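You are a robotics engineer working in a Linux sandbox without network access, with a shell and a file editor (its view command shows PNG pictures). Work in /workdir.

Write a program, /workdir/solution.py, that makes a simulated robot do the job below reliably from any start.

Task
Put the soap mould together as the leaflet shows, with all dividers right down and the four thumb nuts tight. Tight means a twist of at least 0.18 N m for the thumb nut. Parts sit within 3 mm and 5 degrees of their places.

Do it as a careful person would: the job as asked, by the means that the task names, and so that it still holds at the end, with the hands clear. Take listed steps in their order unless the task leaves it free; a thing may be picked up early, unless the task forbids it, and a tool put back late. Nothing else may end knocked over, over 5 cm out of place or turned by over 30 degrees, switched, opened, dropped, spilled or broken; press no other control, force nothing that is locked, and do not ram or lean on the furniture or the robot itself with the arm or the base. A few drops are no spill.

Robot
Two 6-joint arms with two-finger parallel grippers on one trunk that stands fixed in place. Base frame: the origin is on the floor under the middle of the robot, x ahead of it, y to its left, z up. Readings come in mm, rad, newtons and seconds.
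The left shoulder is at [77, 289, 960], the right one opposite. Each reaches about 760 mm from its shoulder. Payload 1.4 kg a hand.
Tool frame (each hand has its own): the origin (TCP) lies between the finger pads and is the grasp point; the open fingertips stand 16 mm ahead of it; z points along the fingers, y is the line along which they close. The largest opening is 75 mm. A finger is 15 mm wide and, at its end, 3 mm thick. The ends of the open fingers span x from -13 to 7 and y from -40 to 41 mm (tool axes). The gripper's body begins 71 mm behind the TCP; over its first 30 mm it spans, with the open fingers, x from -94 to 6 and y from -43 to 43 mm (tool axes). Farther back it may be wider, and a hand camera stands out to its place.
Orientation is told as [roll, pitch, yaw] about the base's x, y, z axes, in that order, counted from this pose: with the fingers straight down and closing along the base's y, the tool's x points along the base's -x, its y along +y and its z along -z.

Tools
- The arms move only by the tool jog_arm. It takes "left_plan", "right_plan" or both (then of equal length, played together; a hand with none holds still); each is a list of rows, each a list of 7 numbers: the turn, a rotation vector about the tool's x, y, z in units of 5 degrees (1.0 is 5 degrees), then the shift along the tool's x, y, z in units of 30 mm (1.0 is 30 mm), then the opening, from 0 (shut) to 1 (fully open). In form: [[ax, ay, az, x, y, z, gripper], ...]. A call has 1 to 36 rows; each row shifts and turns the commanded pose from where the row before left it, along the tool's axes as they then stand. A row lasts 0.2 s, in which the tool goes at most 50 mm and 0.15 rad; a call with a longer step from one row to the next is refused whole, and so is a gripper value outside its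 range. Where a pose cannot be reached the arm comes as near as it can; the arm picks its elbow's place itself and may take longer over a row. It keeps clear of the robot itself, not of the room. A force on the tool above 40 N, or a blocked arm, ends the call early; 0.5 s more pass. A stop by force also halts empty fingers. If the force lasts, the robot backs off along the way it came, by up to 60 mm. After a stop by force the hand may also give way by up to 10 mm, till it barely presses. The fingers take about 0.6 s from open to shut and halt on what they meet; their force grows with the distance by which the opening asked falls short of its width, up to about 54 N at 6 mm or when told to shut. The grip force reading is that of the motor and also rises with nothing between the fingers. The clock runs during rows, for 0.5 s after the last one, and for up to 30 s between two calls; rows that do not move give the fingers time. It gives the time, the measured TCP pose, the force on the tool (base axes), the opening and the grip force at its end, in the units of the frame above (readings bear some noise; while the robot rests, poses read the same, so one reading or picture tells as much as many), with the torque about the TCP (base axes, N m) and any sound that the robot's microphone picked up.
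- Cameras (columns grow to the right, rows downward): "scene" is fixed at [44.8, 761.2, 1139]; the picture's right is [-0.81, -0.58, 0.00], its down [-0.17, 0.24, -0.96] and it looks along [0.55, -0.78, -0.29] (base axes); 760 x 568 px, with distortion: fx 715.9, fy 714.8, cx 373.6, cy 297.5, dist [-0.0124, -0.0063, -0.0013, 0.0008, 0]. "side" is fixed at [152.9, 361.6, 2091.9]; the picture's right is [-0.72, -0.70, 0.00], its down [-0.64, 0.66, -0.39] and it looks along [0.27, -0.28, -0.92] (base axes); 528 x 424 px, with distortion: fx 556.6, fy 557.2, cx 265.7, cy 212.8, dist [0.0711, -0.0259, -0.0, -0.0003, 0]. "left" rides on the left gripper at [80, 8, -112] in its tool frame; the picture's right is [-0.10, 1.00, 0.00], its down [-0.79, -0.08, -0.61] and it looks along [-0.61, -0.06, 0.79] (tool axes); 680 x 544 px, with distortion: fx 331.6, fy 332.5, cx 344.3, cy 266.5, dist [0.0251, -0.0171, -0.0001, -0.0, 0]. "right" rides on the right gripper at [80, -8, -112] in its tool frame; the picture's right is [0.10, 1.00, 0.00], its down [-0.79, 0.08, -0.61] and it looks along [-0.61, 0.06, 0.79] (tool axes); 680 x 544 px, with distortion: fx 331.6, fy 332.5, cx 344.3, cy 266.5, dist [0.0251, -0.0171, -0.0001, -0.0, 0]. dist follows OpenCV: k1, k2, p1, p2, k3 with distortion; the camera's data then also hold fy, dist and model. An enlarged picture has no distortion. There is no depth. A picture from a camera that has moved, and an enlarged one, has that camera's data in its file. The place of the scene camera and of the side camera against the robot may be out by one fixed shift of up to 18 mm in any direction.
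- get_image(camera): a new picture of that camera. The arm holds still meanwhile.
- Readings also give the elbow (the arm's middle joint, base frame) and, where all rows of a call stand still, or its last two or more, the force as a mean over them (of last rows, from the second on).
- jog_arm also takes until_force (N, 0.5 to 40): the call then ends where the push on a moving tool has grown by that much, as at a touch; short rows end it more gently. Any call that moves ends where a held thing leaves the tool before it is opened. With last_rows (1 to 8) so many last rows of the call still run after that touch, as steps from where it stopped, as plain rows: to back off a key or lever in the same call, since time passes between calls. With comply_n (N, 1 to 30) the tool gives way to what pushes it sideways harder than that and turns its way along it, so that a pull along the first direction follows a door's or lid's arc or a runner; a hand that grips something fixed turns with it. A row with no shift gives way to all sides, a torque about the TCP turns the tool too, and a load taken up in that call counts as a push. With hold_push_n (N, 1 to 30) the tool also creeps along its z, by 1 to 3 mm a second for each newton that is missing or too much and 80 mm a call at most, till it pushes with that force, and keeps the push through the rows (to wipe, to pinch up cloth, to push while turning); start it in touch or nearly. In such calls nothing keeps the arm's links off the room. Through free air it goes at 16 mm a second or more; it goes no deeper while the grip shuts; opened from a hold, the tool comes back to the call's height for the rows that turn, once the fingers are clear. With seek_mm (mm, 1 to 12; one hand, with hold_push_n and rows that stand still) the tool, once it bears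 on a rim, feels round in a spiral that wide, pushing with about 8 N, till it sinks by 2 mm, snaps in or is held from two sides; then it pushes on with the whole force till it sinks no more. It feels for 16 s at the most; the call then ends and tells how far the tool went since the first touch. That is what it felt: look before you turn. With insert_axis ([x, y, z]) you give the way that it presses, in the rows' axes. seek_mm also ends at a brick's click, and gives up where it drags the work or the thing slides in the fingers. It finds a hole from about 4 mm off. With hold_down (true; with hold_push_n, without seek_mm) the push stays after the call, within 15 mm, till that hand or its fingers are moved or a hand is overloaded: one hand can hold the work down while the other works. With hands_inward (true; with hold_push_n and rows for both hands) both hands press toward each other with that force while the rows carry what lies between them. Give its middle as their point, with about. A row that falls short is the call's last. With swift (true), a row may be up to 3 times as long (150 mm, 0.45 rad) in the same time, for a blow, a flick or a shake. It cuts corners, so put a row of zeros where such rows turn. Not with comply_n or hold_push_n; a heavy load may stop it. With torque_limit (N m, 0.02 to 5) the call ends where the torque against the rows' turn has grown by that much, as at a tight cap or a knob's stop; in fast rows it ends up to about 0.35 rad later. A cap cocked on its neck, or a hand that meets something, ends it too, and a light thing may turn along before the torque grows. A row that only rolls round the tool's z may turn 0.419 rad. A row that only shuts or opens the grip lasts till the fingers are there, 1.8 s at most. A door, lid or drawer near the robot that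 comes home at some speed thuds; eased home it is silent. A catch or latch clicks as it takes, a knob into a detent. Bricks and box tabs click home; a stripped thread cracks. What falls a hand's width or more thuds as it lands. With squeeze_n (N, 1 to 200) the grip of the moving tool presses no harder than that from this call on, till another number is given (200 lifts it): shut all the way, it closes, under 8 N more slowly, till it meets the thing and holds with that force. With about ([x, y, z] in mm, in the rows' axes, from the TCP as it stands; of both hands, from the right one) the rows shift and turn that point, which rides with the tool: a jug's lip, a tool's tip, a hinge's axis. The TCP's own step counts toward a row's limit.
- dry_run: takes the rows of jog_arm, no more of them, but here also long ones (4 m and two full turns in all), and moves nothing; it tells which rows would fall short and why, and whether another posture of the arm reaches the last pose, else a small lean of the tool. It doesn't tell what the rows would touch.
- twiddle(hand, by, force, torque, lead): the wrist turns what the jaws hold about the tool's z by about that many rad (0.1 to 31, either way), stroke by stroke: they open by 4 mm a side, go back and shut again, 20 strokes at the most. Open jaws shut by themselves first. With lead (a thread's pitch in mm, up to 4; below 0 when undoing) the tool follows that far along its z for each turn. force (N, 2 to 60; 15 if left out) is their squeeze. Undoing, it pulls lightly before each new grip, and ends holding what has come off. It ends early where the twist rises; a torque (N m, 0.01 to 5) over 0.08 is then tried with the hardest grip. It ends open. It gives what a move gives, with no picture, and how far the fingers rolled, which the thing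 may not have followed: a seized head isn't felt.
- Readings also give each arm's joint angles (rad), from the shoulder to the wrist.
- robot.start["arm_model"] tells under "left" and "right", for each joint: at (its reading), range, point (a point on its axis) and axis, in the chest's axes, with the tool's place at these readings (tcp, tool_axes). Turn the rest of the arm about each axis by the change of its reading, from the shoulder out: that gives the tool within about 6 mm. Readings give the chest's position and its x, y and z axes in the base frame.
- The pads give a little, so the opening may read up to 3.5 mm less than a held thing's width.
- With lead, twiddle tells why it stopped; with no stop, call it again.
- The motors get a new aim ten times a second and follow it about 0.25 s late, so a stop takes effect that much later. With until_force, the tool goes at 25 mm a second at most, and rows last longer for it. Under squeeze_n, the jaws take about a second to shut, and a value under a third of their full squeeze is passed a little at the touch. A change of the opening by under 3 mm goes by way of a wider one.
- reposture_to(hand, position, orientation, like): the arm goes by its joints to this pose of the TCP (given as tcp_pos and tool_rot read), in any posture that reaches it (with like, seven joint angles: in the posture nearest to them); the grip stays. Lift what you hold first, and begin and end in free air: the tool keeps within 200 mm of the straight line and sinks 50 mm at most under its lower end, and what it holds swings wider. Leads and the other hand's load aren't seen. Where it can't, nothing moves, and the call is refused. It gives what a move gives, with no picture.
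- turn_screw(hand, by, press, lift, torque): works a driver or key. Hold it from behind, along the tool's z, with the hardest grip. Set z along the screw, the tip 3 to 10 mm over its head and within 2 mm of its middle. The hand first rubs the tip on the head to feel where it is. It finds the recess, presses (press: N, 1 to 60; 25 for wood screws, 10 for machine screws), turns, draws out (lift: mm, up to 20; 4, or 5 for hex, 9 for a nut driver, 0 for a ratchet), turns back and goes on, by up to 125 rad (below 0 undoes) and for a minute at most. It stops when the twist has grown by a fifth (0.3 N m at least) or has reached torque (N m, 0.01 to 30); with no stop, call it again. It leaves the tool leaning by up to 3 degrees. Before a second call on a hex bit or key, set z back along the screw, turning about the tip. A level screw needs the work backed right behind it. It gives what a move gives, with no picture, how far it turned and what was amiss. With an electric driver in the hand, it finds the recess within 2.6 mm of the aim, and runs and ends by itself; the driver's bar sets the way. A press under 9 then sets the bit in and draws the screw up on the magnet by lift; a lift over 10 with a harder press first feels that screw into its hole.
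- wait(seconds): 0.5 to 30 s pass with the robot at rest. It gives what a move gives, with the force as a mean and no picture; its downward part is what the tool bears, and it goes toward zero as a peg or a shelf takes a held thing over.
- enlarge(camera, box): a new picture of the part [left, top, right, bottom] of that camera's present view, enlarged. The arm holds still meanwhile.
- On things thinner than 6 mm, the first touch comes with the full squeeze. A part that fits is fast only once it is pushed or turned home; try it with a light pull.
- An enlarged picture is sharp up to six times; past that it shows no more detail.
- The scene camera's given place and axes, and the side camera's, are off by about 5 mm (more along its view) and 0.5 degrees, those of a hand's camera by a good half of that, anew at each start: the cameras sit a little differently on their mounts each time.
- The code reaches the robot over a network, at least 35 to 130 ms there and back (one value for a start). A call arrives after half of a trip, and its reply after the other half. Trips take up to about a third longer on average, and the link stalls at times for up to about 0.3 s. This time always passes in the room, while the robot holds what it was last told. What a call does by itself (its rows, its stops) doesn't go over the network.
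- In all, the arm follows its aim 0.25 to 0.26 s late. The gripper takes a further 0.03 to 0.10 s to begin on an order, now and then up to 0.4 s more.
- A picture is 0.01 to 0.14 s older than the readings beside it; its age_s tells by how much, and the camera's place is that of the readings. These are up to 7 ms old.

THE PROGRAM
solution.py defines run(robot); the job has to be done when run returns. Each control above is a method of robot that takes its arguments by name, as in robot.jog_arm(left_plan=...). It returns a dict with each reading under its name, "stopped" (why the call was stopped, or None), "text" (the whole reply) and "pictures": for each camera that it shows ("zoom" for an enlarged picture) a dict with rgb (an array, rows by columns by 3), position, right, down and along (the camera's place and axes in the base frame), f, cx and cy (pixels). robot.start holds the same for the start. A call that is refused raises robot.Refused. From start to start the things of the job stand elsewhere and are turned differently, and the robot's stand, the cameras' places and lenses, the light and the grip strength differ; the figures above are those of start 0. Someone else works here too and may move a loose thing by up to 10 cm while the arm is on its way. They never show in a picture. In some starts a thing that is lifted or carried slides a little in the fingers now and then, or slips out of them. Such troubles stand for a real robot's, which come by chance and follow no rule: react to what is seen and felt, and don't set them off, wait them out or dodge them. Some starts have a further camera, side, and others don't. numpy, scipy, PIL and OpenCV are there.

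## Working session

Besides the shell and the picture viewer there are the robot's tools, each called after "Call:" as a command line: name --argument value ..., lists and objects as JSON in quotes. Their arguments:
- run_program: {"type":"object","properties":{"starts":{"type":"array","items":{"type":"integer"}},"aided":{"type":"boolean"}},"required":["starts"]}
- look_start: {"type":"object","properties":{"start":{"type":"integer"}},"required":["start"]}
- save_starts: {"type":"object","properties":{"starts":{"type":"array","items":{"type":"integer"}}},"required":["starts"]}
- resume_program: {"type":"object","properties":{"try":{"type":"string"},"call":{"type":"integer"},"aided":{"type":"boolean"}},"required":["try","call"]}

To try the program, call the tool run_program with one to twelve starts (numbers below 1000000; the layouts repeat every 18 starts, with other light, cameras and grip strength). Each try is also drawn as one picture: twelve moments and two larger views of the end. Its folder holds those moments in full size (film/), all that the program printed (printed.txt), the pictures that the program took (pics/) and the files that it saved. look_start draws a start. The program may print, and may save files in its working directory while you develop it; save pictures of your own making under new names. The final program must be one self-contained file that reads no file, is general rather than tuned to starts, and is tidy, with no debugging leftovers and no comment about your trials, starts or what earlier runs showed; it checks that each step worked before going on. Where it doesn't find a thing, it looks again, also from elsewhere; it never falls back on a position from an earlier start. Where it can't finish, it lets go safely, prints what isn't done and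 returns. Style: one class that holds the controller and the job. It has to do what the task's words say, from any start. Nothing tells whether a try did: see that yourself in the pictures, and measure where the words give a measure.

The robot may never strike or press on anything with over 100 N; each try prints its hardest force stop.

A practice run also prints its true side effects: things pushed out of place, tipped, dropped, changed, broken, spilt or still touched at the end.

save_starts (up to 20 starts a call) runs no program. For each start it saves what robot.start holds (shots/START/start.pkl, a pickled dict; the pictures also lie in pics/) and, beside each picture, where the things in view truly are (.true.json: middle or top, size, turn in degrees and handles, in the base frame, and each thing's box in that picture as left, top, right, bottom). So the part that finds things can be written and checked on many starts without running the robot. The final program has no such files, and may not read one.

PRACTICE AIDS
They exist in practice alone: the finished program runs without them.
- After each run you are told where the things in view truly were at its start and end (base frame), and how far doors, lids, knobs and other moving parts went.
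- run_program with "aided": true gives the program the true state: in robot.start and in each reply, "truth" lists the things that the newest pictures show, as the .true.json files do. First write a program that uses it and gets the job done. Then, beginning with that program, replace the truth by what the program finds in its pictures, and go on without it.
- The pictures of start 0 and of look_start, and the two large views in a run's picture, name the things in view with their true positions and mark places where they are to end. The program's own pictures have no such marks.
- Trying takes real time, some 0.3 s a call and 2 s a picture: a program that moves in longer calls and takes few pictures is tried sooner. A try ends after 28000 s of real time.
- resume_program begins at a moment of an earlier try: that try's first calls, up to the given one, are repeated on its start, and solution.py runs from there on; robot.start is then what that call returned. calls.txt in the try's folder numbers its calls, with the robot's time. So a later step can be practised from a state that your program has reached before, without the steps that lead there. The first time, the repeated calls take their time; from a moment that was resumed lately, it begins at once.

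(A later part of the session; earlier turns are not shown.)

View /workdir/v/m.jpg

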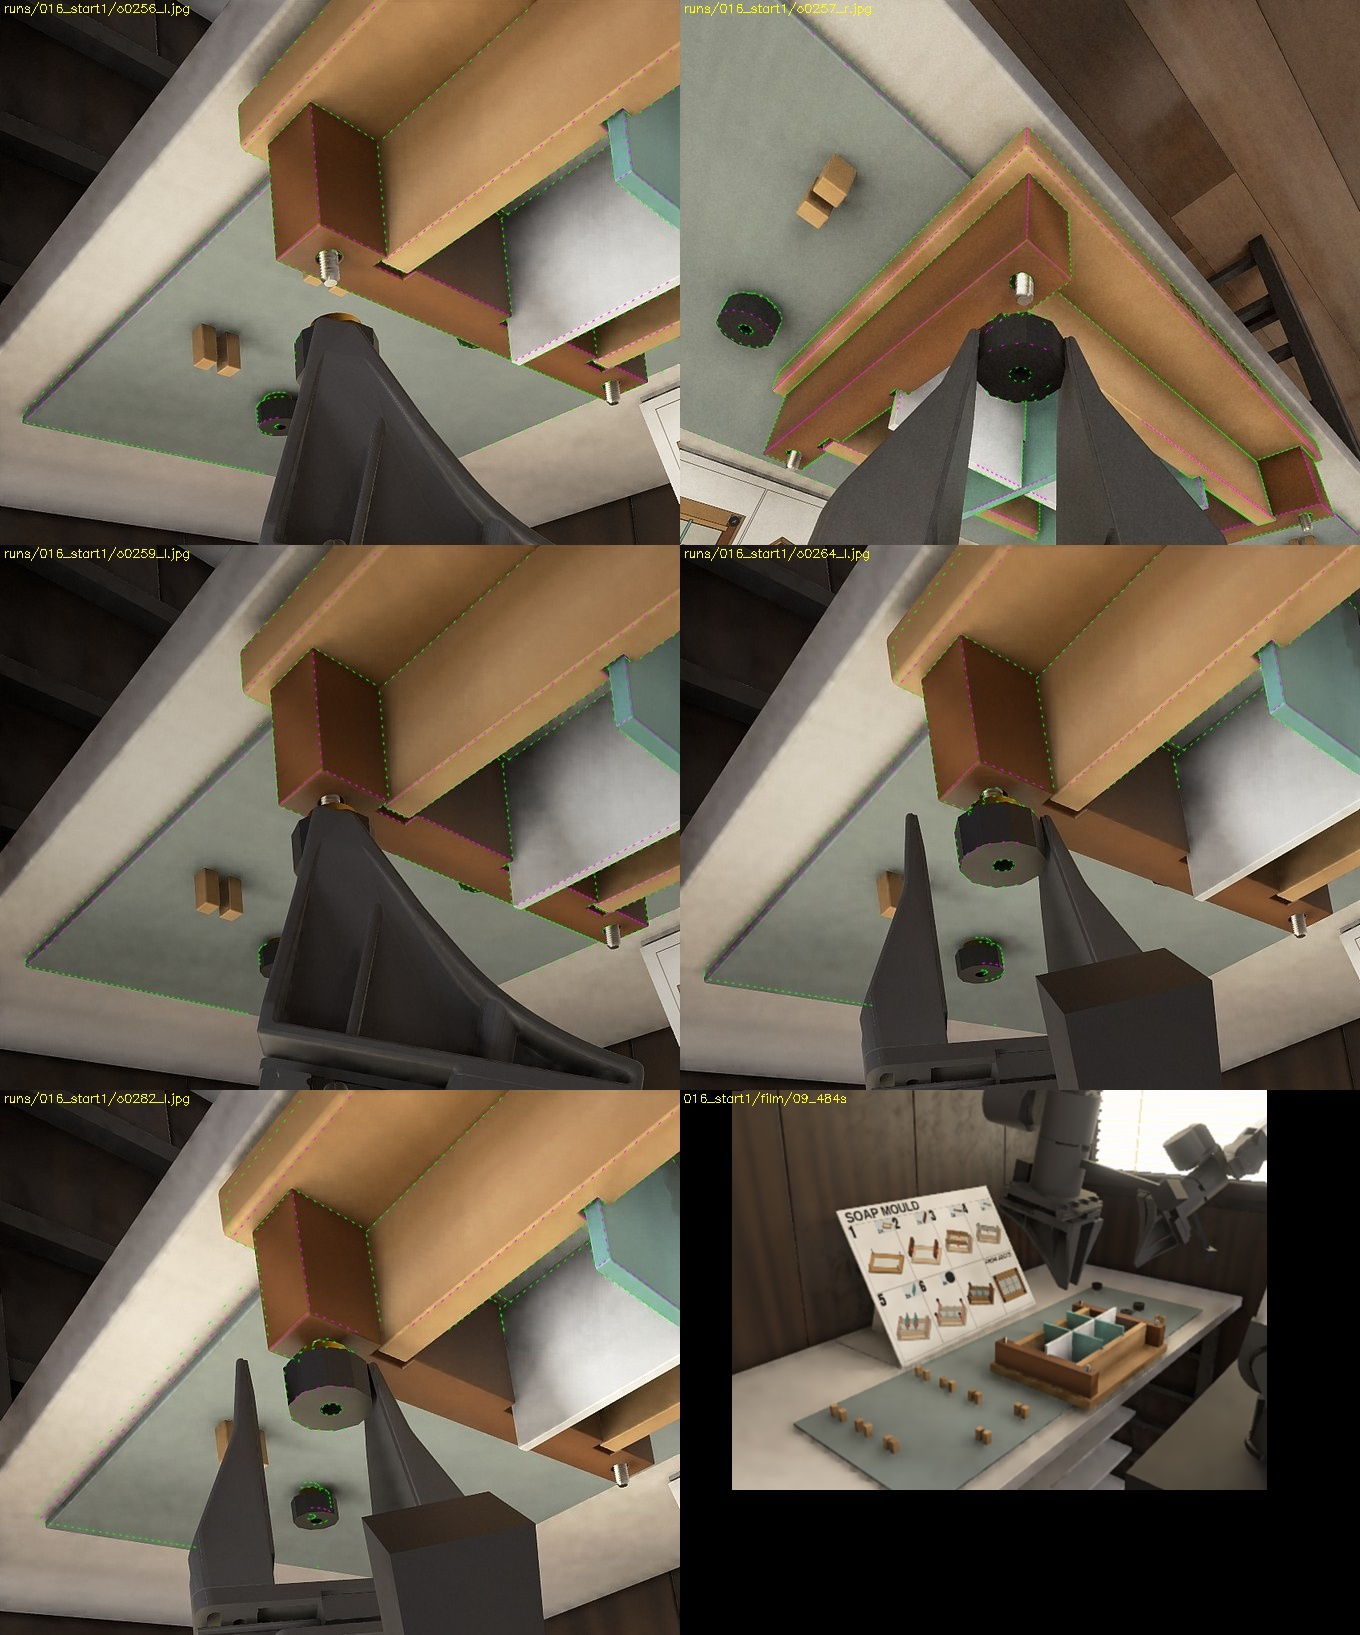

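```bash
cd /workdir && wc -l src/*.py dev/*.py build.py && cat build.py && cat src/00* src/10_geometry.py
```

```text
  484 src/10_geometry.py
  146 src/20_state.py
  202 src/30_vision.py
  177 src/40_finding.py
  171 src/50_motion.py
   66 src/60_survey.py
   79 src/70_base.py
  107 src/80_planning.py
  241 src/85_handling.py
   27 src/87_nuts.py
   70 dev/common.py
    6 dev/e1.py
   13 dev/e2.py
    5 dev/e3.py
   34 dev/e4.py
    5 build.py
 1833 total
import glob,sys,py_compile
s=''.join(open(f).read() for f in sorted(glob.glob('/workdir/src/*.py')))
open('/workdir/tools/core.py','w').write(s)
if len(sys.argv)>1: s+='\n'+open('/workdir/dev/common.py').read()+'\n'+open(sys.argv[1]).read()
open('/workdir/solution.py','w').write(s);compile(s,'solution.py','exec')
"""Puts the soap mould together with two soft arms and their hand cameras.

One Kalman filter holds the errors of both arms and the poses of all parts. Every picture
refines it by fitting the parts' known edges, so that the hands can be placed relative to the
parts far better than their readings allow. Lengths are in mm and angles in rad.
"""
import itertools

import cv2
import numpy as np
from scipy.linalg import block_diag
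from scipy.spatial import ConvexHull, KDTree
from scipy.spatial.transform import Rotation

X, Y, Z = np.eye(3)
PIVOT = np.array([450.0, 0.0, 780.0])  # small motions are written as twists about this point


class Record:
    """A plain bundle of named values."""

    def __init__(self, **values):
        vars(self).update(values)


# ---------------------------------------------------------------------------- rigid motions

def turn(axis, angle):
    x, y, z = axis
    cross = np.array([[0, -z, y], [z, 0, -x], [-y, x, 0]])
    return np.eye(3) + np.sin(angle) * cross + (1 - np.cos(angle)) * cross @ cross


def frame(position=(0, 0, 0), rotation=np.eye(3)):
    pose = np.eye(4)
    pose[:3, :3], pose[:3, 3] = rotation, position
    return pose


def inverse(pose):
    return frame(-pose[:3, :3].T @ pose[:3, 3], pose[:3, :3].T)


def carry(pose, points):
    return np.asarray(points) @ pose[:3, :3].T + pose[:3, 3]


def shifted(pose, by):
    return frame(by) @ pose


def stepped(pose, step):
    """The pose after a shift and a turn, both given in its own axes."""
    return pose @ frame(step[:3], Rotation.from_rotvec(step[3:]).as_matrix())


def step_between(start, end):
    change = inverse(start) @ end
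    return np.r_[change[:3, 3], Rotation.from_matrix(change[:3, :3]).as_rotvec()]


def twist_of_step(pose):
    """The matrix that turns a small step in the pose's own axes into a twist."""
    rotation = pose[:3, :3]
    lever = np.cross(pose[:3, 3] - PIVOT, rotation.T).T
    return np.block([[rotation, lever], [np.zeros((3, 3)), rotation]])


def unit(vectors):
    return vectors / (np.linalg.norm(vectors, axis=-1, keepdims=True) + 1e-12)


def heading(pose):
    return np.arctan2(pose[1, 0], pose[0, 0])


def wrapped(angle, period=2 * np.pi):
    return (angle + period / 2) % period - period / 2


# ---------------------------------------------------------------------------- the arms

DOWN = np.diag([-1.0, 1.0, -1.0])  # the tool's axes at roll = pitch = yaw = 0
WRIST_TO_TCP = np.array([44.0, 0.0, 166.3])
UPPER_ARM, FOREARM, WRIST = 264.0, np.array([245.0, 0.0, 60.0]), 74.0
JOINTS = [0, 1, 3, 4, 5, 6]  # the readings that belong to moving joints
LOWEST = np.array([-2.58, -1.535, 0.42, -1.535, 0.035, -2.059])
HIGHEST = np.array([3.0, 2.059, 3.05, 1.535, 3.106, 2.059])
LINK_MASSES = np.array([1.47, 0.98, 0.47, 0.4, 0.9])
STIFFNESS = np.array([80, 80, 80, 10, 10, 10]) * 1000.0  # N mm per rad
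LAG = np.array([[8, 22, 12, 13, 13, 14], [-8, -31, -18, -11, -13, -13]]) / 1000  # forth, back
WOBBLE = np.array([1.0, 1.2, 1.5, 2.0, 2.0, 2.0]) / 1000
OPENING = 75.0


def tool_pose(position, roll_pitch_yaw):
    return frame(position, Rotation.from_euler('xyz', roll_pitch_yaw).as_matrix() @ DOWN)


def chain(side, q):
    """The tool's pose and each joint's point and axis; side is 1 on the left, -1 on the right."""
    swing = turn(Z, -side * q[0])
    pitched = swing @ turn(Y, q[1] + q[2] + q[3] - np.pi)
    rolled = pitched @ turn(X, side * (q[4] - np.pi / 2))
    root = np.array([60.0, 300.0 * side, 960.0])
    shoulder = root + 20 * swing[:, 0]
    elbow = shoulder + swing @ turn(Y, q[1]) @ (UPPER_ARM * Z)
    wrist = elbow + swing @ turn(Y, q[1] + q[2] - np.pi / 2) @ FOREARM
    hand = wrist - WRIST * pitched[:, 2]
    rotation = rolled @ turn(Z, side * q[5]) @ DOWN
    points = np.array([root, shoulder, elbow, wrist, hand, hand])
    axes = np.array([-side * Z, *[swing[:, 1]] * 3, side * pitched[:, 0], side * rolled[:, 2]])
    return frame(hand + rotation @ WRIST_TO_TCP, rotation), points, axes


def joints_for(side, pose):
    """The joint angles for a pose or an array of poses; NaN where the arm is too short."""
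    hand = pose[..., :3, 3] - pose[..., :3, :3] @ WRIST_TO_TCP - [60, 300 * side, 960]
    x, y, z = np.moveaxis(hand, -1, 0)
    east, north, up = np.moveaxis(pose[..., :3, :3] @ DOWN, (-2, -1), (0, 1))
    swing = np.arctan2(y, x)
    ahead, across = (np.cos(swing) * a + np.sin(swing) * b for a, b in ((east, north), (north, -east)))
    pitch, roll = np.arctan2(ahead[2], up[2]), np.arcsin(np.clip(-across[2], -1, 1))
    out, height = np.hypot(x, y) - 20 + WRIST * np.sin(pitch), z + WRIST * np.cos(pitch)
    span, forearm = np.hypot(out, height), np.linalg.norm(FOREARM)
    span = np.where((150 < span) & (span < UPPER_ARM + forearm), span, np.nan)
    bend = np.arccos((span ** 2 - UPPER_ARM ** 2 - forearm ** 2) / (2 * UPPER_ARM * forearm))
    shoulder = np.arctan2(out, height) - np.arctan2(forearm * np.sin(bend),
                                                    UPPER_ARM + forearm * np.cos(bend))
    elbow = bend + np.arctan2(FOREARM[2], FOREARM[0])
    return np.stack([-side * swing, shoulder, elbow, pitch + np.pi - shoulder - elbow,
                     side * roll + np.pi / 2, side * np.arctan2(across[0], across[1])], -1)


def jacobian(points, axes, about):
    return np.vstack([np.cross(axes, about - points).T, axes.T])


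def gravity_torques(pose, points, axes):
    centres = np.vstack([(points[1:4] + points[2:5]) / 2, points[4], carry(pose, [-44, 0, -100])])
    weights = -9.81e-3 * LINK_MASSES[:, None] * Z
    return np.array([0.0] + [axes[j] @ np.cross(centres[j - 1:] - points[j], weights[j - 1:]).sum(0)
                             for j in range(1, 6)])


def friction_scale(side, q):
    """The shoulder's friction grows with the weight that it bears."""
    return np.r_[1, (gravity_torques(*chain(side, q))[1] + 2) / 12.2, np.ones(4)]


def corners(low, high):
    return np.array(list(itertools.product(*zip(low, high))), float)


def finger_piece(*levels):
    return np.array([(x, y, z) for z, back, thickness in levels
                     for x in (back, 7) for y in (0, thickness)], float)


# Convex pieces in the tool's axes; a finger's y counts outward from its pad.
FINGER = [finger_piece((16, -8, 3), (0, -17, 5)), finger_piece((0, -17, 5), (-30, -46, 16)),
          finger_piece((-30, -46, 16), (-58, -94, 24), (-71, -94, 24))]
PALM = corners((-94, -48, -101), (7, 48, -66))
MOTOR = corners((-80, -32, -250), (-10, 32, -101))
CAMERA = corners((64, -26, -150), (116, 26, -106))
FINGER_PLANES, BODY_PLANES = ([np.unique(ConvexHull(piece).equations.round(6), axis=0) for piece in group]
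                              for group in (FINGER, (PALM, MOTOR, CAMERA)))


def distance(points, pieces):
    """About how far the nearest of the points is from convex pieces given by their planes."""
    return min((points @ planes[:, :3].T + planes[:, 3]).max(1).min(initial=999) for planes in pieces)


def box_distance(points, boxes):
    return np.maximum(boxes[:, :1] - points, points - boxes[:, 1:]).max(2).min(initial=999)


def between(start, end, share):
    """The pose that lies this share of the straight way from start to end."""
    return stepped(start, share * step_between(start, end))


def eased(count):
    """Shares of a way that begin and end gently."""
    return (1 - np.cos(np.linspace(0, np.pi, int(np.ceil(count)) + 2)[1:])) / 2


# ---------------------------------------------------------------------------- the kit

TABLE, BOARD, PLATE = 740.0, 746.0, 15.5  # heights of table and board, thickness of the base
STUDS = np.array([(121, 82), (-121, 82), (-121, -82), (121, -82)], float)
STUD_TOP, WALL_TOP, DIVIDER_TOP = 49.5, 40.0, 56.0  # above the base
PEGS = [(along + a * spacing, across + b * (thickness / 2 + 5.5))
        for along, across, spacing, thickness in [(-295, -20, 82, 5), (-295, 40, 82, 12),
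                                                  (-295, 100, 82, 12), (-240, -100, 42.5, 5),
                                                  (240, -100, 42.5, 5)]
        for a in (-1, 1) for b in (-1, 1)]
WEIGHTS = {'end': 1.0, 'side': 0.55, 'long divider': 0.6, 'short divider': 0.3, 'nut': 0.15}  # N

# In the board's axes (x to the right, y away from the robot): the leaflet's easel and the wall.
LEAFLET = np.array([(x, 155 + 0.72 * z, z) for x in range(-235, 226, 10) for z in range(0, 271, 10)])
WALL = 570.0

# Mean and spread of (log brightness, log red/green, log blue/green) against the board's colour.
COLOURS = {
    'board': ((-0.08, 0, 0), (0.24, 0.028, 0.035)),
    'table': ((0.3, 0.08, -0.01), (0.22, 0.025, 0.03)),
    'white': ((0.45, 0.04, 0.05), (0.24, 0.03, 0.04)),
    'pine': ((-0.1, 0.28, -0.31), (0.32, 0.05, 0.08)),
    'brown': ((-0.7, 0.41, -0.33), (0.28, 0.07, 0.11)),
    'teal': ((0.05, -0.26, 0.05), (0.28, 0.07, 0.04)),
    'black': ((-1.05, 0.13, -0.07), (0.35, 0.05, 0.06)),
    'brass': ((-0.4, 0.22, -0.75), (0.35, 0.08, 0.2))}
CLASSES = list(COLOURS)


def prism_edges(outline, low, high, bevel, axes=np.eye(3)):
    """Edges as (start, end, one face's normal, the other's, bevel) of an extruded outline."""
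    outline = np.c_[outline, np.zeros(len(outline))]
    normals = unit(np.cross(np.roll(outline, -1, 0) - outline, Z))
    edges = []
    for i, (start, end) in enumerate(zip(outline, np.roll(outline, -1, 0))):
        edges.append((start + high * Z, end + high * Z, normals[i], Z))
        edges.append((start + low * Z, end + low * Z, normals[i], -Z))
        if np.cross(normals[i - 1], normals[i])[2] > 0:
            edges.append((start + low * Z, start + high * Z, normals[i - 1], normals[i]))
    return [(*(axes @ vector for vector in edge), bevel) for edge in edges]


def mark_edges(outline, height, way=1):
    """The edges of a patch (or, running clockwise, of a hole) in a face that looks up or down."""
    outline = np.c_[outline, np.full(len(outline), height)]
    return [(start, end, way * Z, way * Z, 0) for start, end in zip(outline, np.roll(outline, -1, 0))]


def circle(radius, centre=(0, 0), count=16):
    angles = np.arange(count) * 2 * np.pi / count
    return centre + radius * (1 + 3.3 / count ** 2) * np.c_[np.cos(angles), np.sin(angles)]


def oblong(length, width, notches=()):
    """The outline of a rectangle with notches (place, width, depth) in its +y side."""
    a, b = length / 2, width / 2
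    outline = [(-a, -b), (a, -b), (a, b)]
    for x, gap, depth in sorted(notches, reverse=True):
        outline += [(x + gap / 2, b), (x + gap / 2, b - depth), (x - gap / 2, b - depth),
                    (x - gap / 2, b)]
    return np.array(outline + [(-a, b)])


def box_skin(low, high, spacing):
    """Points all over the surface of a box."""
    steps = [np.linspace(a, b, int(np.ceil((b - a) / spacing)) + 1) for a, b in zip(low, high)]
    grid = np.stack(np.meshgrid(*steps), -1).reshape(-1, 3)
    return grid[((grid == low) | (grid == high)).any(1)]


def make_shape(painted, boxes, bounds):
    """A part's model: samples along its coloured edges, boxes that fill it and a box around it."""
    rows = []
    for colour, edges in painted:
        for start, end, first, second, bevel in edges:
            length = np.linalg.norm(end - start)
            count = int(np.clip(round(length / 3), 1, 70))
            spread = ((np.arange(count) + 0.5) / count - 0.5) * max(0.3, 1 - 2 / length)
            centres = (start + end) / 2 + spread[:, None] * (end - start)
            centres -= bevel * (first + second) / (1 + first @ second)
            same = np.r_[unit(end - start), first, second, bevel, CLASSES.index(colour)]
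            rows.append(np.c_[centres, np.tile(same, (count, 1))])
    rows, bounds = np.vstack(rows), np.array(bounds, float)
    facing = (rows[:, 6:9] * rows[:, 9:12]).sum(1)
    return Record(colour=painted[0][0], centres=rows[:, :3], along=rows[:, 3:6], first=rows[:, 6:9],
                  second=rows[:, 9:12], bevel=rows[:, 12], colours=rows[:, 13].astype(int),
                  mark=facing > 0.999, sharp=facing < 0.5, boxes=np.array(boxes, float),
                  bounds=bounds, size=bounds[1] - bounds[0], corners=corners(*bounds),
                  skin=box_skin(*bounds, 5))


def bar_shape(colour, length, width, depth, notches, bevel, axes=np.eye(3), holes=()):
    a, b, c = length / 2, width / 2, depth / 2
    cuts = [-a] + [x + way * gap / 2 for x, gap, _ in sorted(notches) for way in (-1, 1)] + [a]
    boxes = [((-a, -b, -c), (a, b - notches[0][2], c))]
    boxes += [((start, -b, -c), (end, b, c)) for start, end in zip(cuts[::2], cuts[1::2])]
    turned = np.sort(np.array([((-a, -b, -c), (a, b, c)), *boxes]) @ axes.T, 1)
    edges = prism_edges(oblong(length, width, notches), -c, c, bevel, axes)
    for x, way in itertools.product(holes, (1, -1)):
        edges += mark_edges(circle(3.8, (x, 0), 8)[::-1], way * c, way)
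    return make_shape([(colour, edges)], turned[1:], turned[0])


def kit_shapes():
    """Bars have x along them, z upward and their grooves in the +y face."""
    plate, board = ((-140, -100, -PLATE), (140, 100, 0)), ((-430, -140, -6), (430, 140, 0))
    studs = [((x - 3, y - 3, 0), (x + 3, y + 3, STUD_TOP)) for x, y in STUDS]
    pegs = [((x - 6, y - 5, 0), (x + 6, y + 5, 18)) for x, y in PEGS]
    knob = [((-a, -b, -3.7), (a, b, 8.5)) for a, b in ((11.8, 4.5), (8.9, 8.9), (4.5, 11.8))]
    shapes = {
        'board': make_shape([('board', prism_edges(oblong(860, 280), -6, 0, 1))], [board, *pegs], board),
        'base': make_shape([('pine', prism_edges(oblong(280, 200), -PLATE, 0, 1.3)),
                            ('white', mark_edges(oblong(218, 107.4), 0))], [plate, *studs], plate),
        'end': bar_shape('brown', 190, 22, 40, [(-60.4, 12.9, 6), (0, 6, 6), (60.4, 12.9, 6)], 0.9,
                         holes=(-82, 82)),
        'side': bar_shape('pine', 231, 11.8, 40, [(-37.5, 6, 5), (37.5, 6, 5)], 0.7),
        'long divider': bar_shape('white', 231, 56, 5, [(-37.5, 6, 28), (37.5, 6, 28)], 0.6,
                                  turn(X, np.pi / 2)),
        'short divider': bar_shape('teal', 118, 56, 5, [(0, 6.1, 28.5)], 0.6, turn(X, -np.pi / 2)),
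        'nut': make_shape([('black', prism_edges(circle(12.75, count=20), -3.7, 8.5, 0)
                            + mark_edges(circle(3.15, count=8)[::-1], 8.5)),
                           ('brass', prism_edges(circle(8), -8.5, -3.7, 0))],
                          [*knob, ((-6, -6, -8.5), (6, 6, 0))], ((-13, -13, -8.5), (13, 13, 8.5)))}
    for name in ('board', 'base'):
        shapes[name].skin = np.vstack([box_skin(*box, 6) for box in shapes[name].boxes[1:]])
    nut = shapes['nut']
    nut.corners = np.vstack([np.c_[circle(radius, count=10), np.full(10, height)]
                             for radius, height in ((12.5, 8.5), (12.5, -3.7), (7.8, -8.5))])
    nut.skin = np.vstack([nut.corners, 8.5 * Z])
    for name, shape in shapes.items():  # the edges by which a part differs from itself turned over
        shape.flip = frame(4.8 * Z * (name == 'nut'), turn(X, np.pi))
        shape.detail = KDTree(shape.centres).query(carry(shape.flip, shape.centres))[0] > 2.2
    return shapes


SHAPES = kit_shapes()

# The leaflet's order, with each part's places on the base.
PLACES = {
    'end': [frame((121 * way, 0, 20), turn(Z, way * np.pi / 2)) for way in (1, -1)],
    'side': [frame((0, -60.4, 20)), frame((0, 60.4, 20), turn(Z, np.pi))],
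    'long divider': [frame((0, 0, 28))],
    'short divider': [frame((37.5 * way, 0, 28), turn(Z, np.pi / 2)) for way in (1, -1)],
    'nut': [frame((x, y, WALL_TOP + 8.5)) for x, y in STUDS]}
GUIDES = {'side': 'end', 'long divider': 'end', 'short divider': 'side'}
GATES = {'end': [STUD_TOP], 'side': [WALL_TOP], 'long divider': [WALL_TOP],  # lifts where it can catch
         'short divider': [DIVIDER_TOP, WALL_TOP, 28], 'nut': [STUD_TOP - WALL_TOP]}
SEARCH_ORDER = ['short divider', 'long divider', 'side', 'end', 'nut']

SYMMETRIES = {kind: [frame(rotation=turn(axis, 2 * np.pi * k / count)) for k in range(count)]
              for kind, axis, count in [('end', Y, 2), ('side', Y, 2), ('long divider', Z, 2),
                                        ('short divider', Z, 2), ('nut', Z, 18)]}

# Joint readings, alike for both arms, from which the hands look over the table.
OUTLOOKS = [joints_for(1, tool_pose(position, np.radians(angles))) for position, angles in [
    ((330, 130, 1040), (0, -15, -15)), ((370, 110, 970), (-15, -12, 25)),
    ((420, 370, 1020), (0, -20, 10)), ((290, 360, 1000), (0, 5, 35)),
    ((380, 190, 960), (0, -5, -60)), ((400, 250, 990), (-12, -12, 50))]]
PARKED = joints_for(1, tool_pose((300, 330, 1000), np.radians((0, -10, 0))))


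def hand_gap(points, width):
    """The gap between points, given in the tool's axes, and a hand that is open this wide."""
    near = points[np.all((points > (-150, -110, -290)) & (points < (160, 110, 60)), 1)]
    low = near[near[:, 2] > -110]
    return min(distance(near, BODY_PLANES),
               distance(np.c_[low[:, 0], abs(low[:, 1]) - width / 2, low[:, 2]], FINGER_PLANES))


def nut_holds():
    for about, lean in itertools.product(SYMMETRIES['nut'], np.radians(np.arange(-75, 76, 15))):
        beyond = min(6.5, (7.5 - 8 * abs(np.sin(lean))) / np.cos(lean))
        pad = about @ frame(2.5 * Z, turn(Y, lean) @ DOWN) @ frame((beyond - 8) * Z)
        yield pad, 25, 2 * abs(lean + 0.26)


def bar_holds(kind):
    shape = SHAPES[kind]
    places = {'end': (0, 18, 36, 80), 'side': (0, 18, 56, 76, 98), 'long divider': (0, 18, 58, 80),
              'short divider': (0, 26, 34)}[kind]
    for quarter, along, half, lean, depth in itertools.product(
            range(4), sorted({way * x for x in places for way in (1, -1)}), (0, 1),
            np.radians(np.arange(-48, 49, 12)), (13, 7, 2, -4)):
        width, height = shape.size[[1 + quarter % 2, 2 - quarter % 2]]
        if min(0, height - 15) <= depth < height - 8:
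            pad = frame(rotation=turn(X, quarter * np.pi / 2)) @ frame(
                (along, 0, height / 2 - depth), turn(Y, lean) @ turn(Z, half * np.pi) @ DOWN)
            if distance(carry(inverse(pad), shape.skin[::7]) + 8 * Z, BODY_PLANES) > 6:
                yield pad, width, abs(along) / 50 + 1.5 * abs(lean) + (13 - depth) ** 2 / 80


def holds_of(kind):
    """The ways to hold a part, as the tool's poses in the part's axes.

    Where the arm is too short for a bar, the hand comes at it rolled about the bar's length.
    """
    pads, widths, costs = map(np.array, zip(*(nut_holds() if kind == 'nut' else bar_holds(kind))))
    rolls = np.radians(np.arange(-42, 43, 6) if kind != 'nut' else [0])
    rolled = np.repeat(pads[:, None], len(rolls), 1)
    rolled[..., :3, :3] = np.array([turn(X, roll) for roll in rolls]) @ rolled[..., :3, :3]
    return Record(tools=pads @ frame(-8 * Z), rolled=rolled @ frame(-8 * Z), rolls=rolls,
                  widths=widths, costs=costs)


HOLDS = {kind: holds_of(kind) for kind in PLACES}
REGRIP = 2.0  # the cost of putting a part down on its way, against that of awkward holds


def cheapest(costs, count):
    """The indices of the lowest finite costs in an array."""
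    order = np.argsort(costs, axis=None)[:count]
    order = order[np.isfinite(costs.flat[order])]
    return order if costs.ndim == 1 else zip(*np.unravel_index(order, costs.shape))


# ---------------------------------------------------------------------------- pictures

CELL, PLAN_CORNER, PLAN_CELLS = 2.5, np.array([200.0, -640.0]), (272, 512)  # the table from above


def colour_features(rgb):
    logs = np.log(np.asarray(rgb, np.float32) + 4)
    return np.stack([logs.mean(-1), logs[..., 0] - logs[..., 1], logs[..., 2] - logs[..., 1]], -1)


def likeness(features, classes, shade=1.0):
    """How well colour features suit the given classes, from 0 to 1; shade excuses darkness."""
    means, spreads = np.array(list(COLOURS.values()), np.float32).transpose(1, 0, 2)
    misses = (features - means[classes]) / spreads[classes]
    misses[misses[..., 0] < 0] /= np.float32([shade, shade ** 0.5, shade ** 0.5])
    return np.exp(-0.2 * np.square(misses).sum(-1))


def pixels(view, camera_points):
    depth = np.maximum(camera_points[..., 2:], 1)
    return camera_points[..., :2] / depth * view.focal + view.centre


def sample(image, places, border=cv2.BORDER_REPLICATE):
    """The image's values at a 2-D array of pixel places."""
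    return cv2.remap(image, places.astype(np.float32), None, cv2.INTER_LINEAR, borderMode=border)


def contour(shape, eye):
    """A shape's edge points as seen from eye, their outward normals and which of them show."""
    sight = unit(eye - shape.centres)
    first, second = (sight * shape.first).sum(1), (sight * shape.second).sum(1)
    middle, outward = unit(shape.first + shape.second), unit(np.cross(shape.along, sight))
    outward *= np.where((outward * middle).sum(1) < 0, -1, 1)[:, None]
    outward[shape.mark] = np.cross(shape.along[shape.mark], Z)
    outline = (first > 0) != (second > 0)
    crease = (first > 0.12) & (second > 0.12) & (shape.mark | shape.sharp)
    points = shape.centres + shape.bevel[:, None] * np.where(outline[:, None], outward, middle)
    return points, outward, outline, crease


def hidden(points, eye, solids):
    """Which of the points lie behind one of the solids, each given as (pose, boxes)."""
    behind = np.zeros(len(points), bool)
    for pose, boxes in solids:
        back = inverse(pose)
        local = carry(back, points).astype(np.float32)
        slowness = 1 / (unit(carry(back, eye) - local) + 1e-7).astype(np.float32)
        near = (boxes[:, :1].astype(np.float32) + 0.3 - local) * slowness
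        far = (boxes[:, 1:].astype(np.float32) - 0.3 - local) * slowness
        enter, leave = np.minimum(near, far).max(2), np.maximum(near, far).min(2)
        behind |= ((enter < leave) & (leave > 0.5)).any(0)
    return behind



def footprint(length, width, angle, radius):
    """A rectangle's share of each cell of a square patch of the plan."""
    x, y = np.mgrid[-radius:radius + 1, -radius:radius + 1] * CELL
    along, across = x * np.cos(angle) + y * np.sin(angle), y * np.cos(angle) - x * np.sin(angle)
    inside = np.minimum(length / 2 - abs(along), width / 2 - abs(across))
    return np.clip(inside / CELL + 0.5, 0, 1).astype(np.float32)


def correlate(plan, weights):
    return cv2.filter2D(plan, -1, weights / weights.sum(), borderType=cv2.BORDER_CONSTANT)


def peaks(scores, angles, count, apart):
    """The best (score, x, y, angle) of a stack of plans, no two of them close together."""
    best, which, found = scores.max(0), scores.argmax(0), []
    for _ in range(count):
        cell = np.unravel_index(best.argmax(), best.shape)
        angle = angles[which[cell]]
        found.append((best[cell], *(PLAN_CORNER + CELL * np.array(cell)), angle))
        near = cv2.boxPoints((tuple(map(float, cell[::-1])), (apart[1] / CELL, apart[0] / CELL),
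                              -np.degrees(angle)))
        cv2.fillConvexPoly(best, near.round().astype(np.int32), -1)
    return found

cat: 'src/00*': No such file or directory
```

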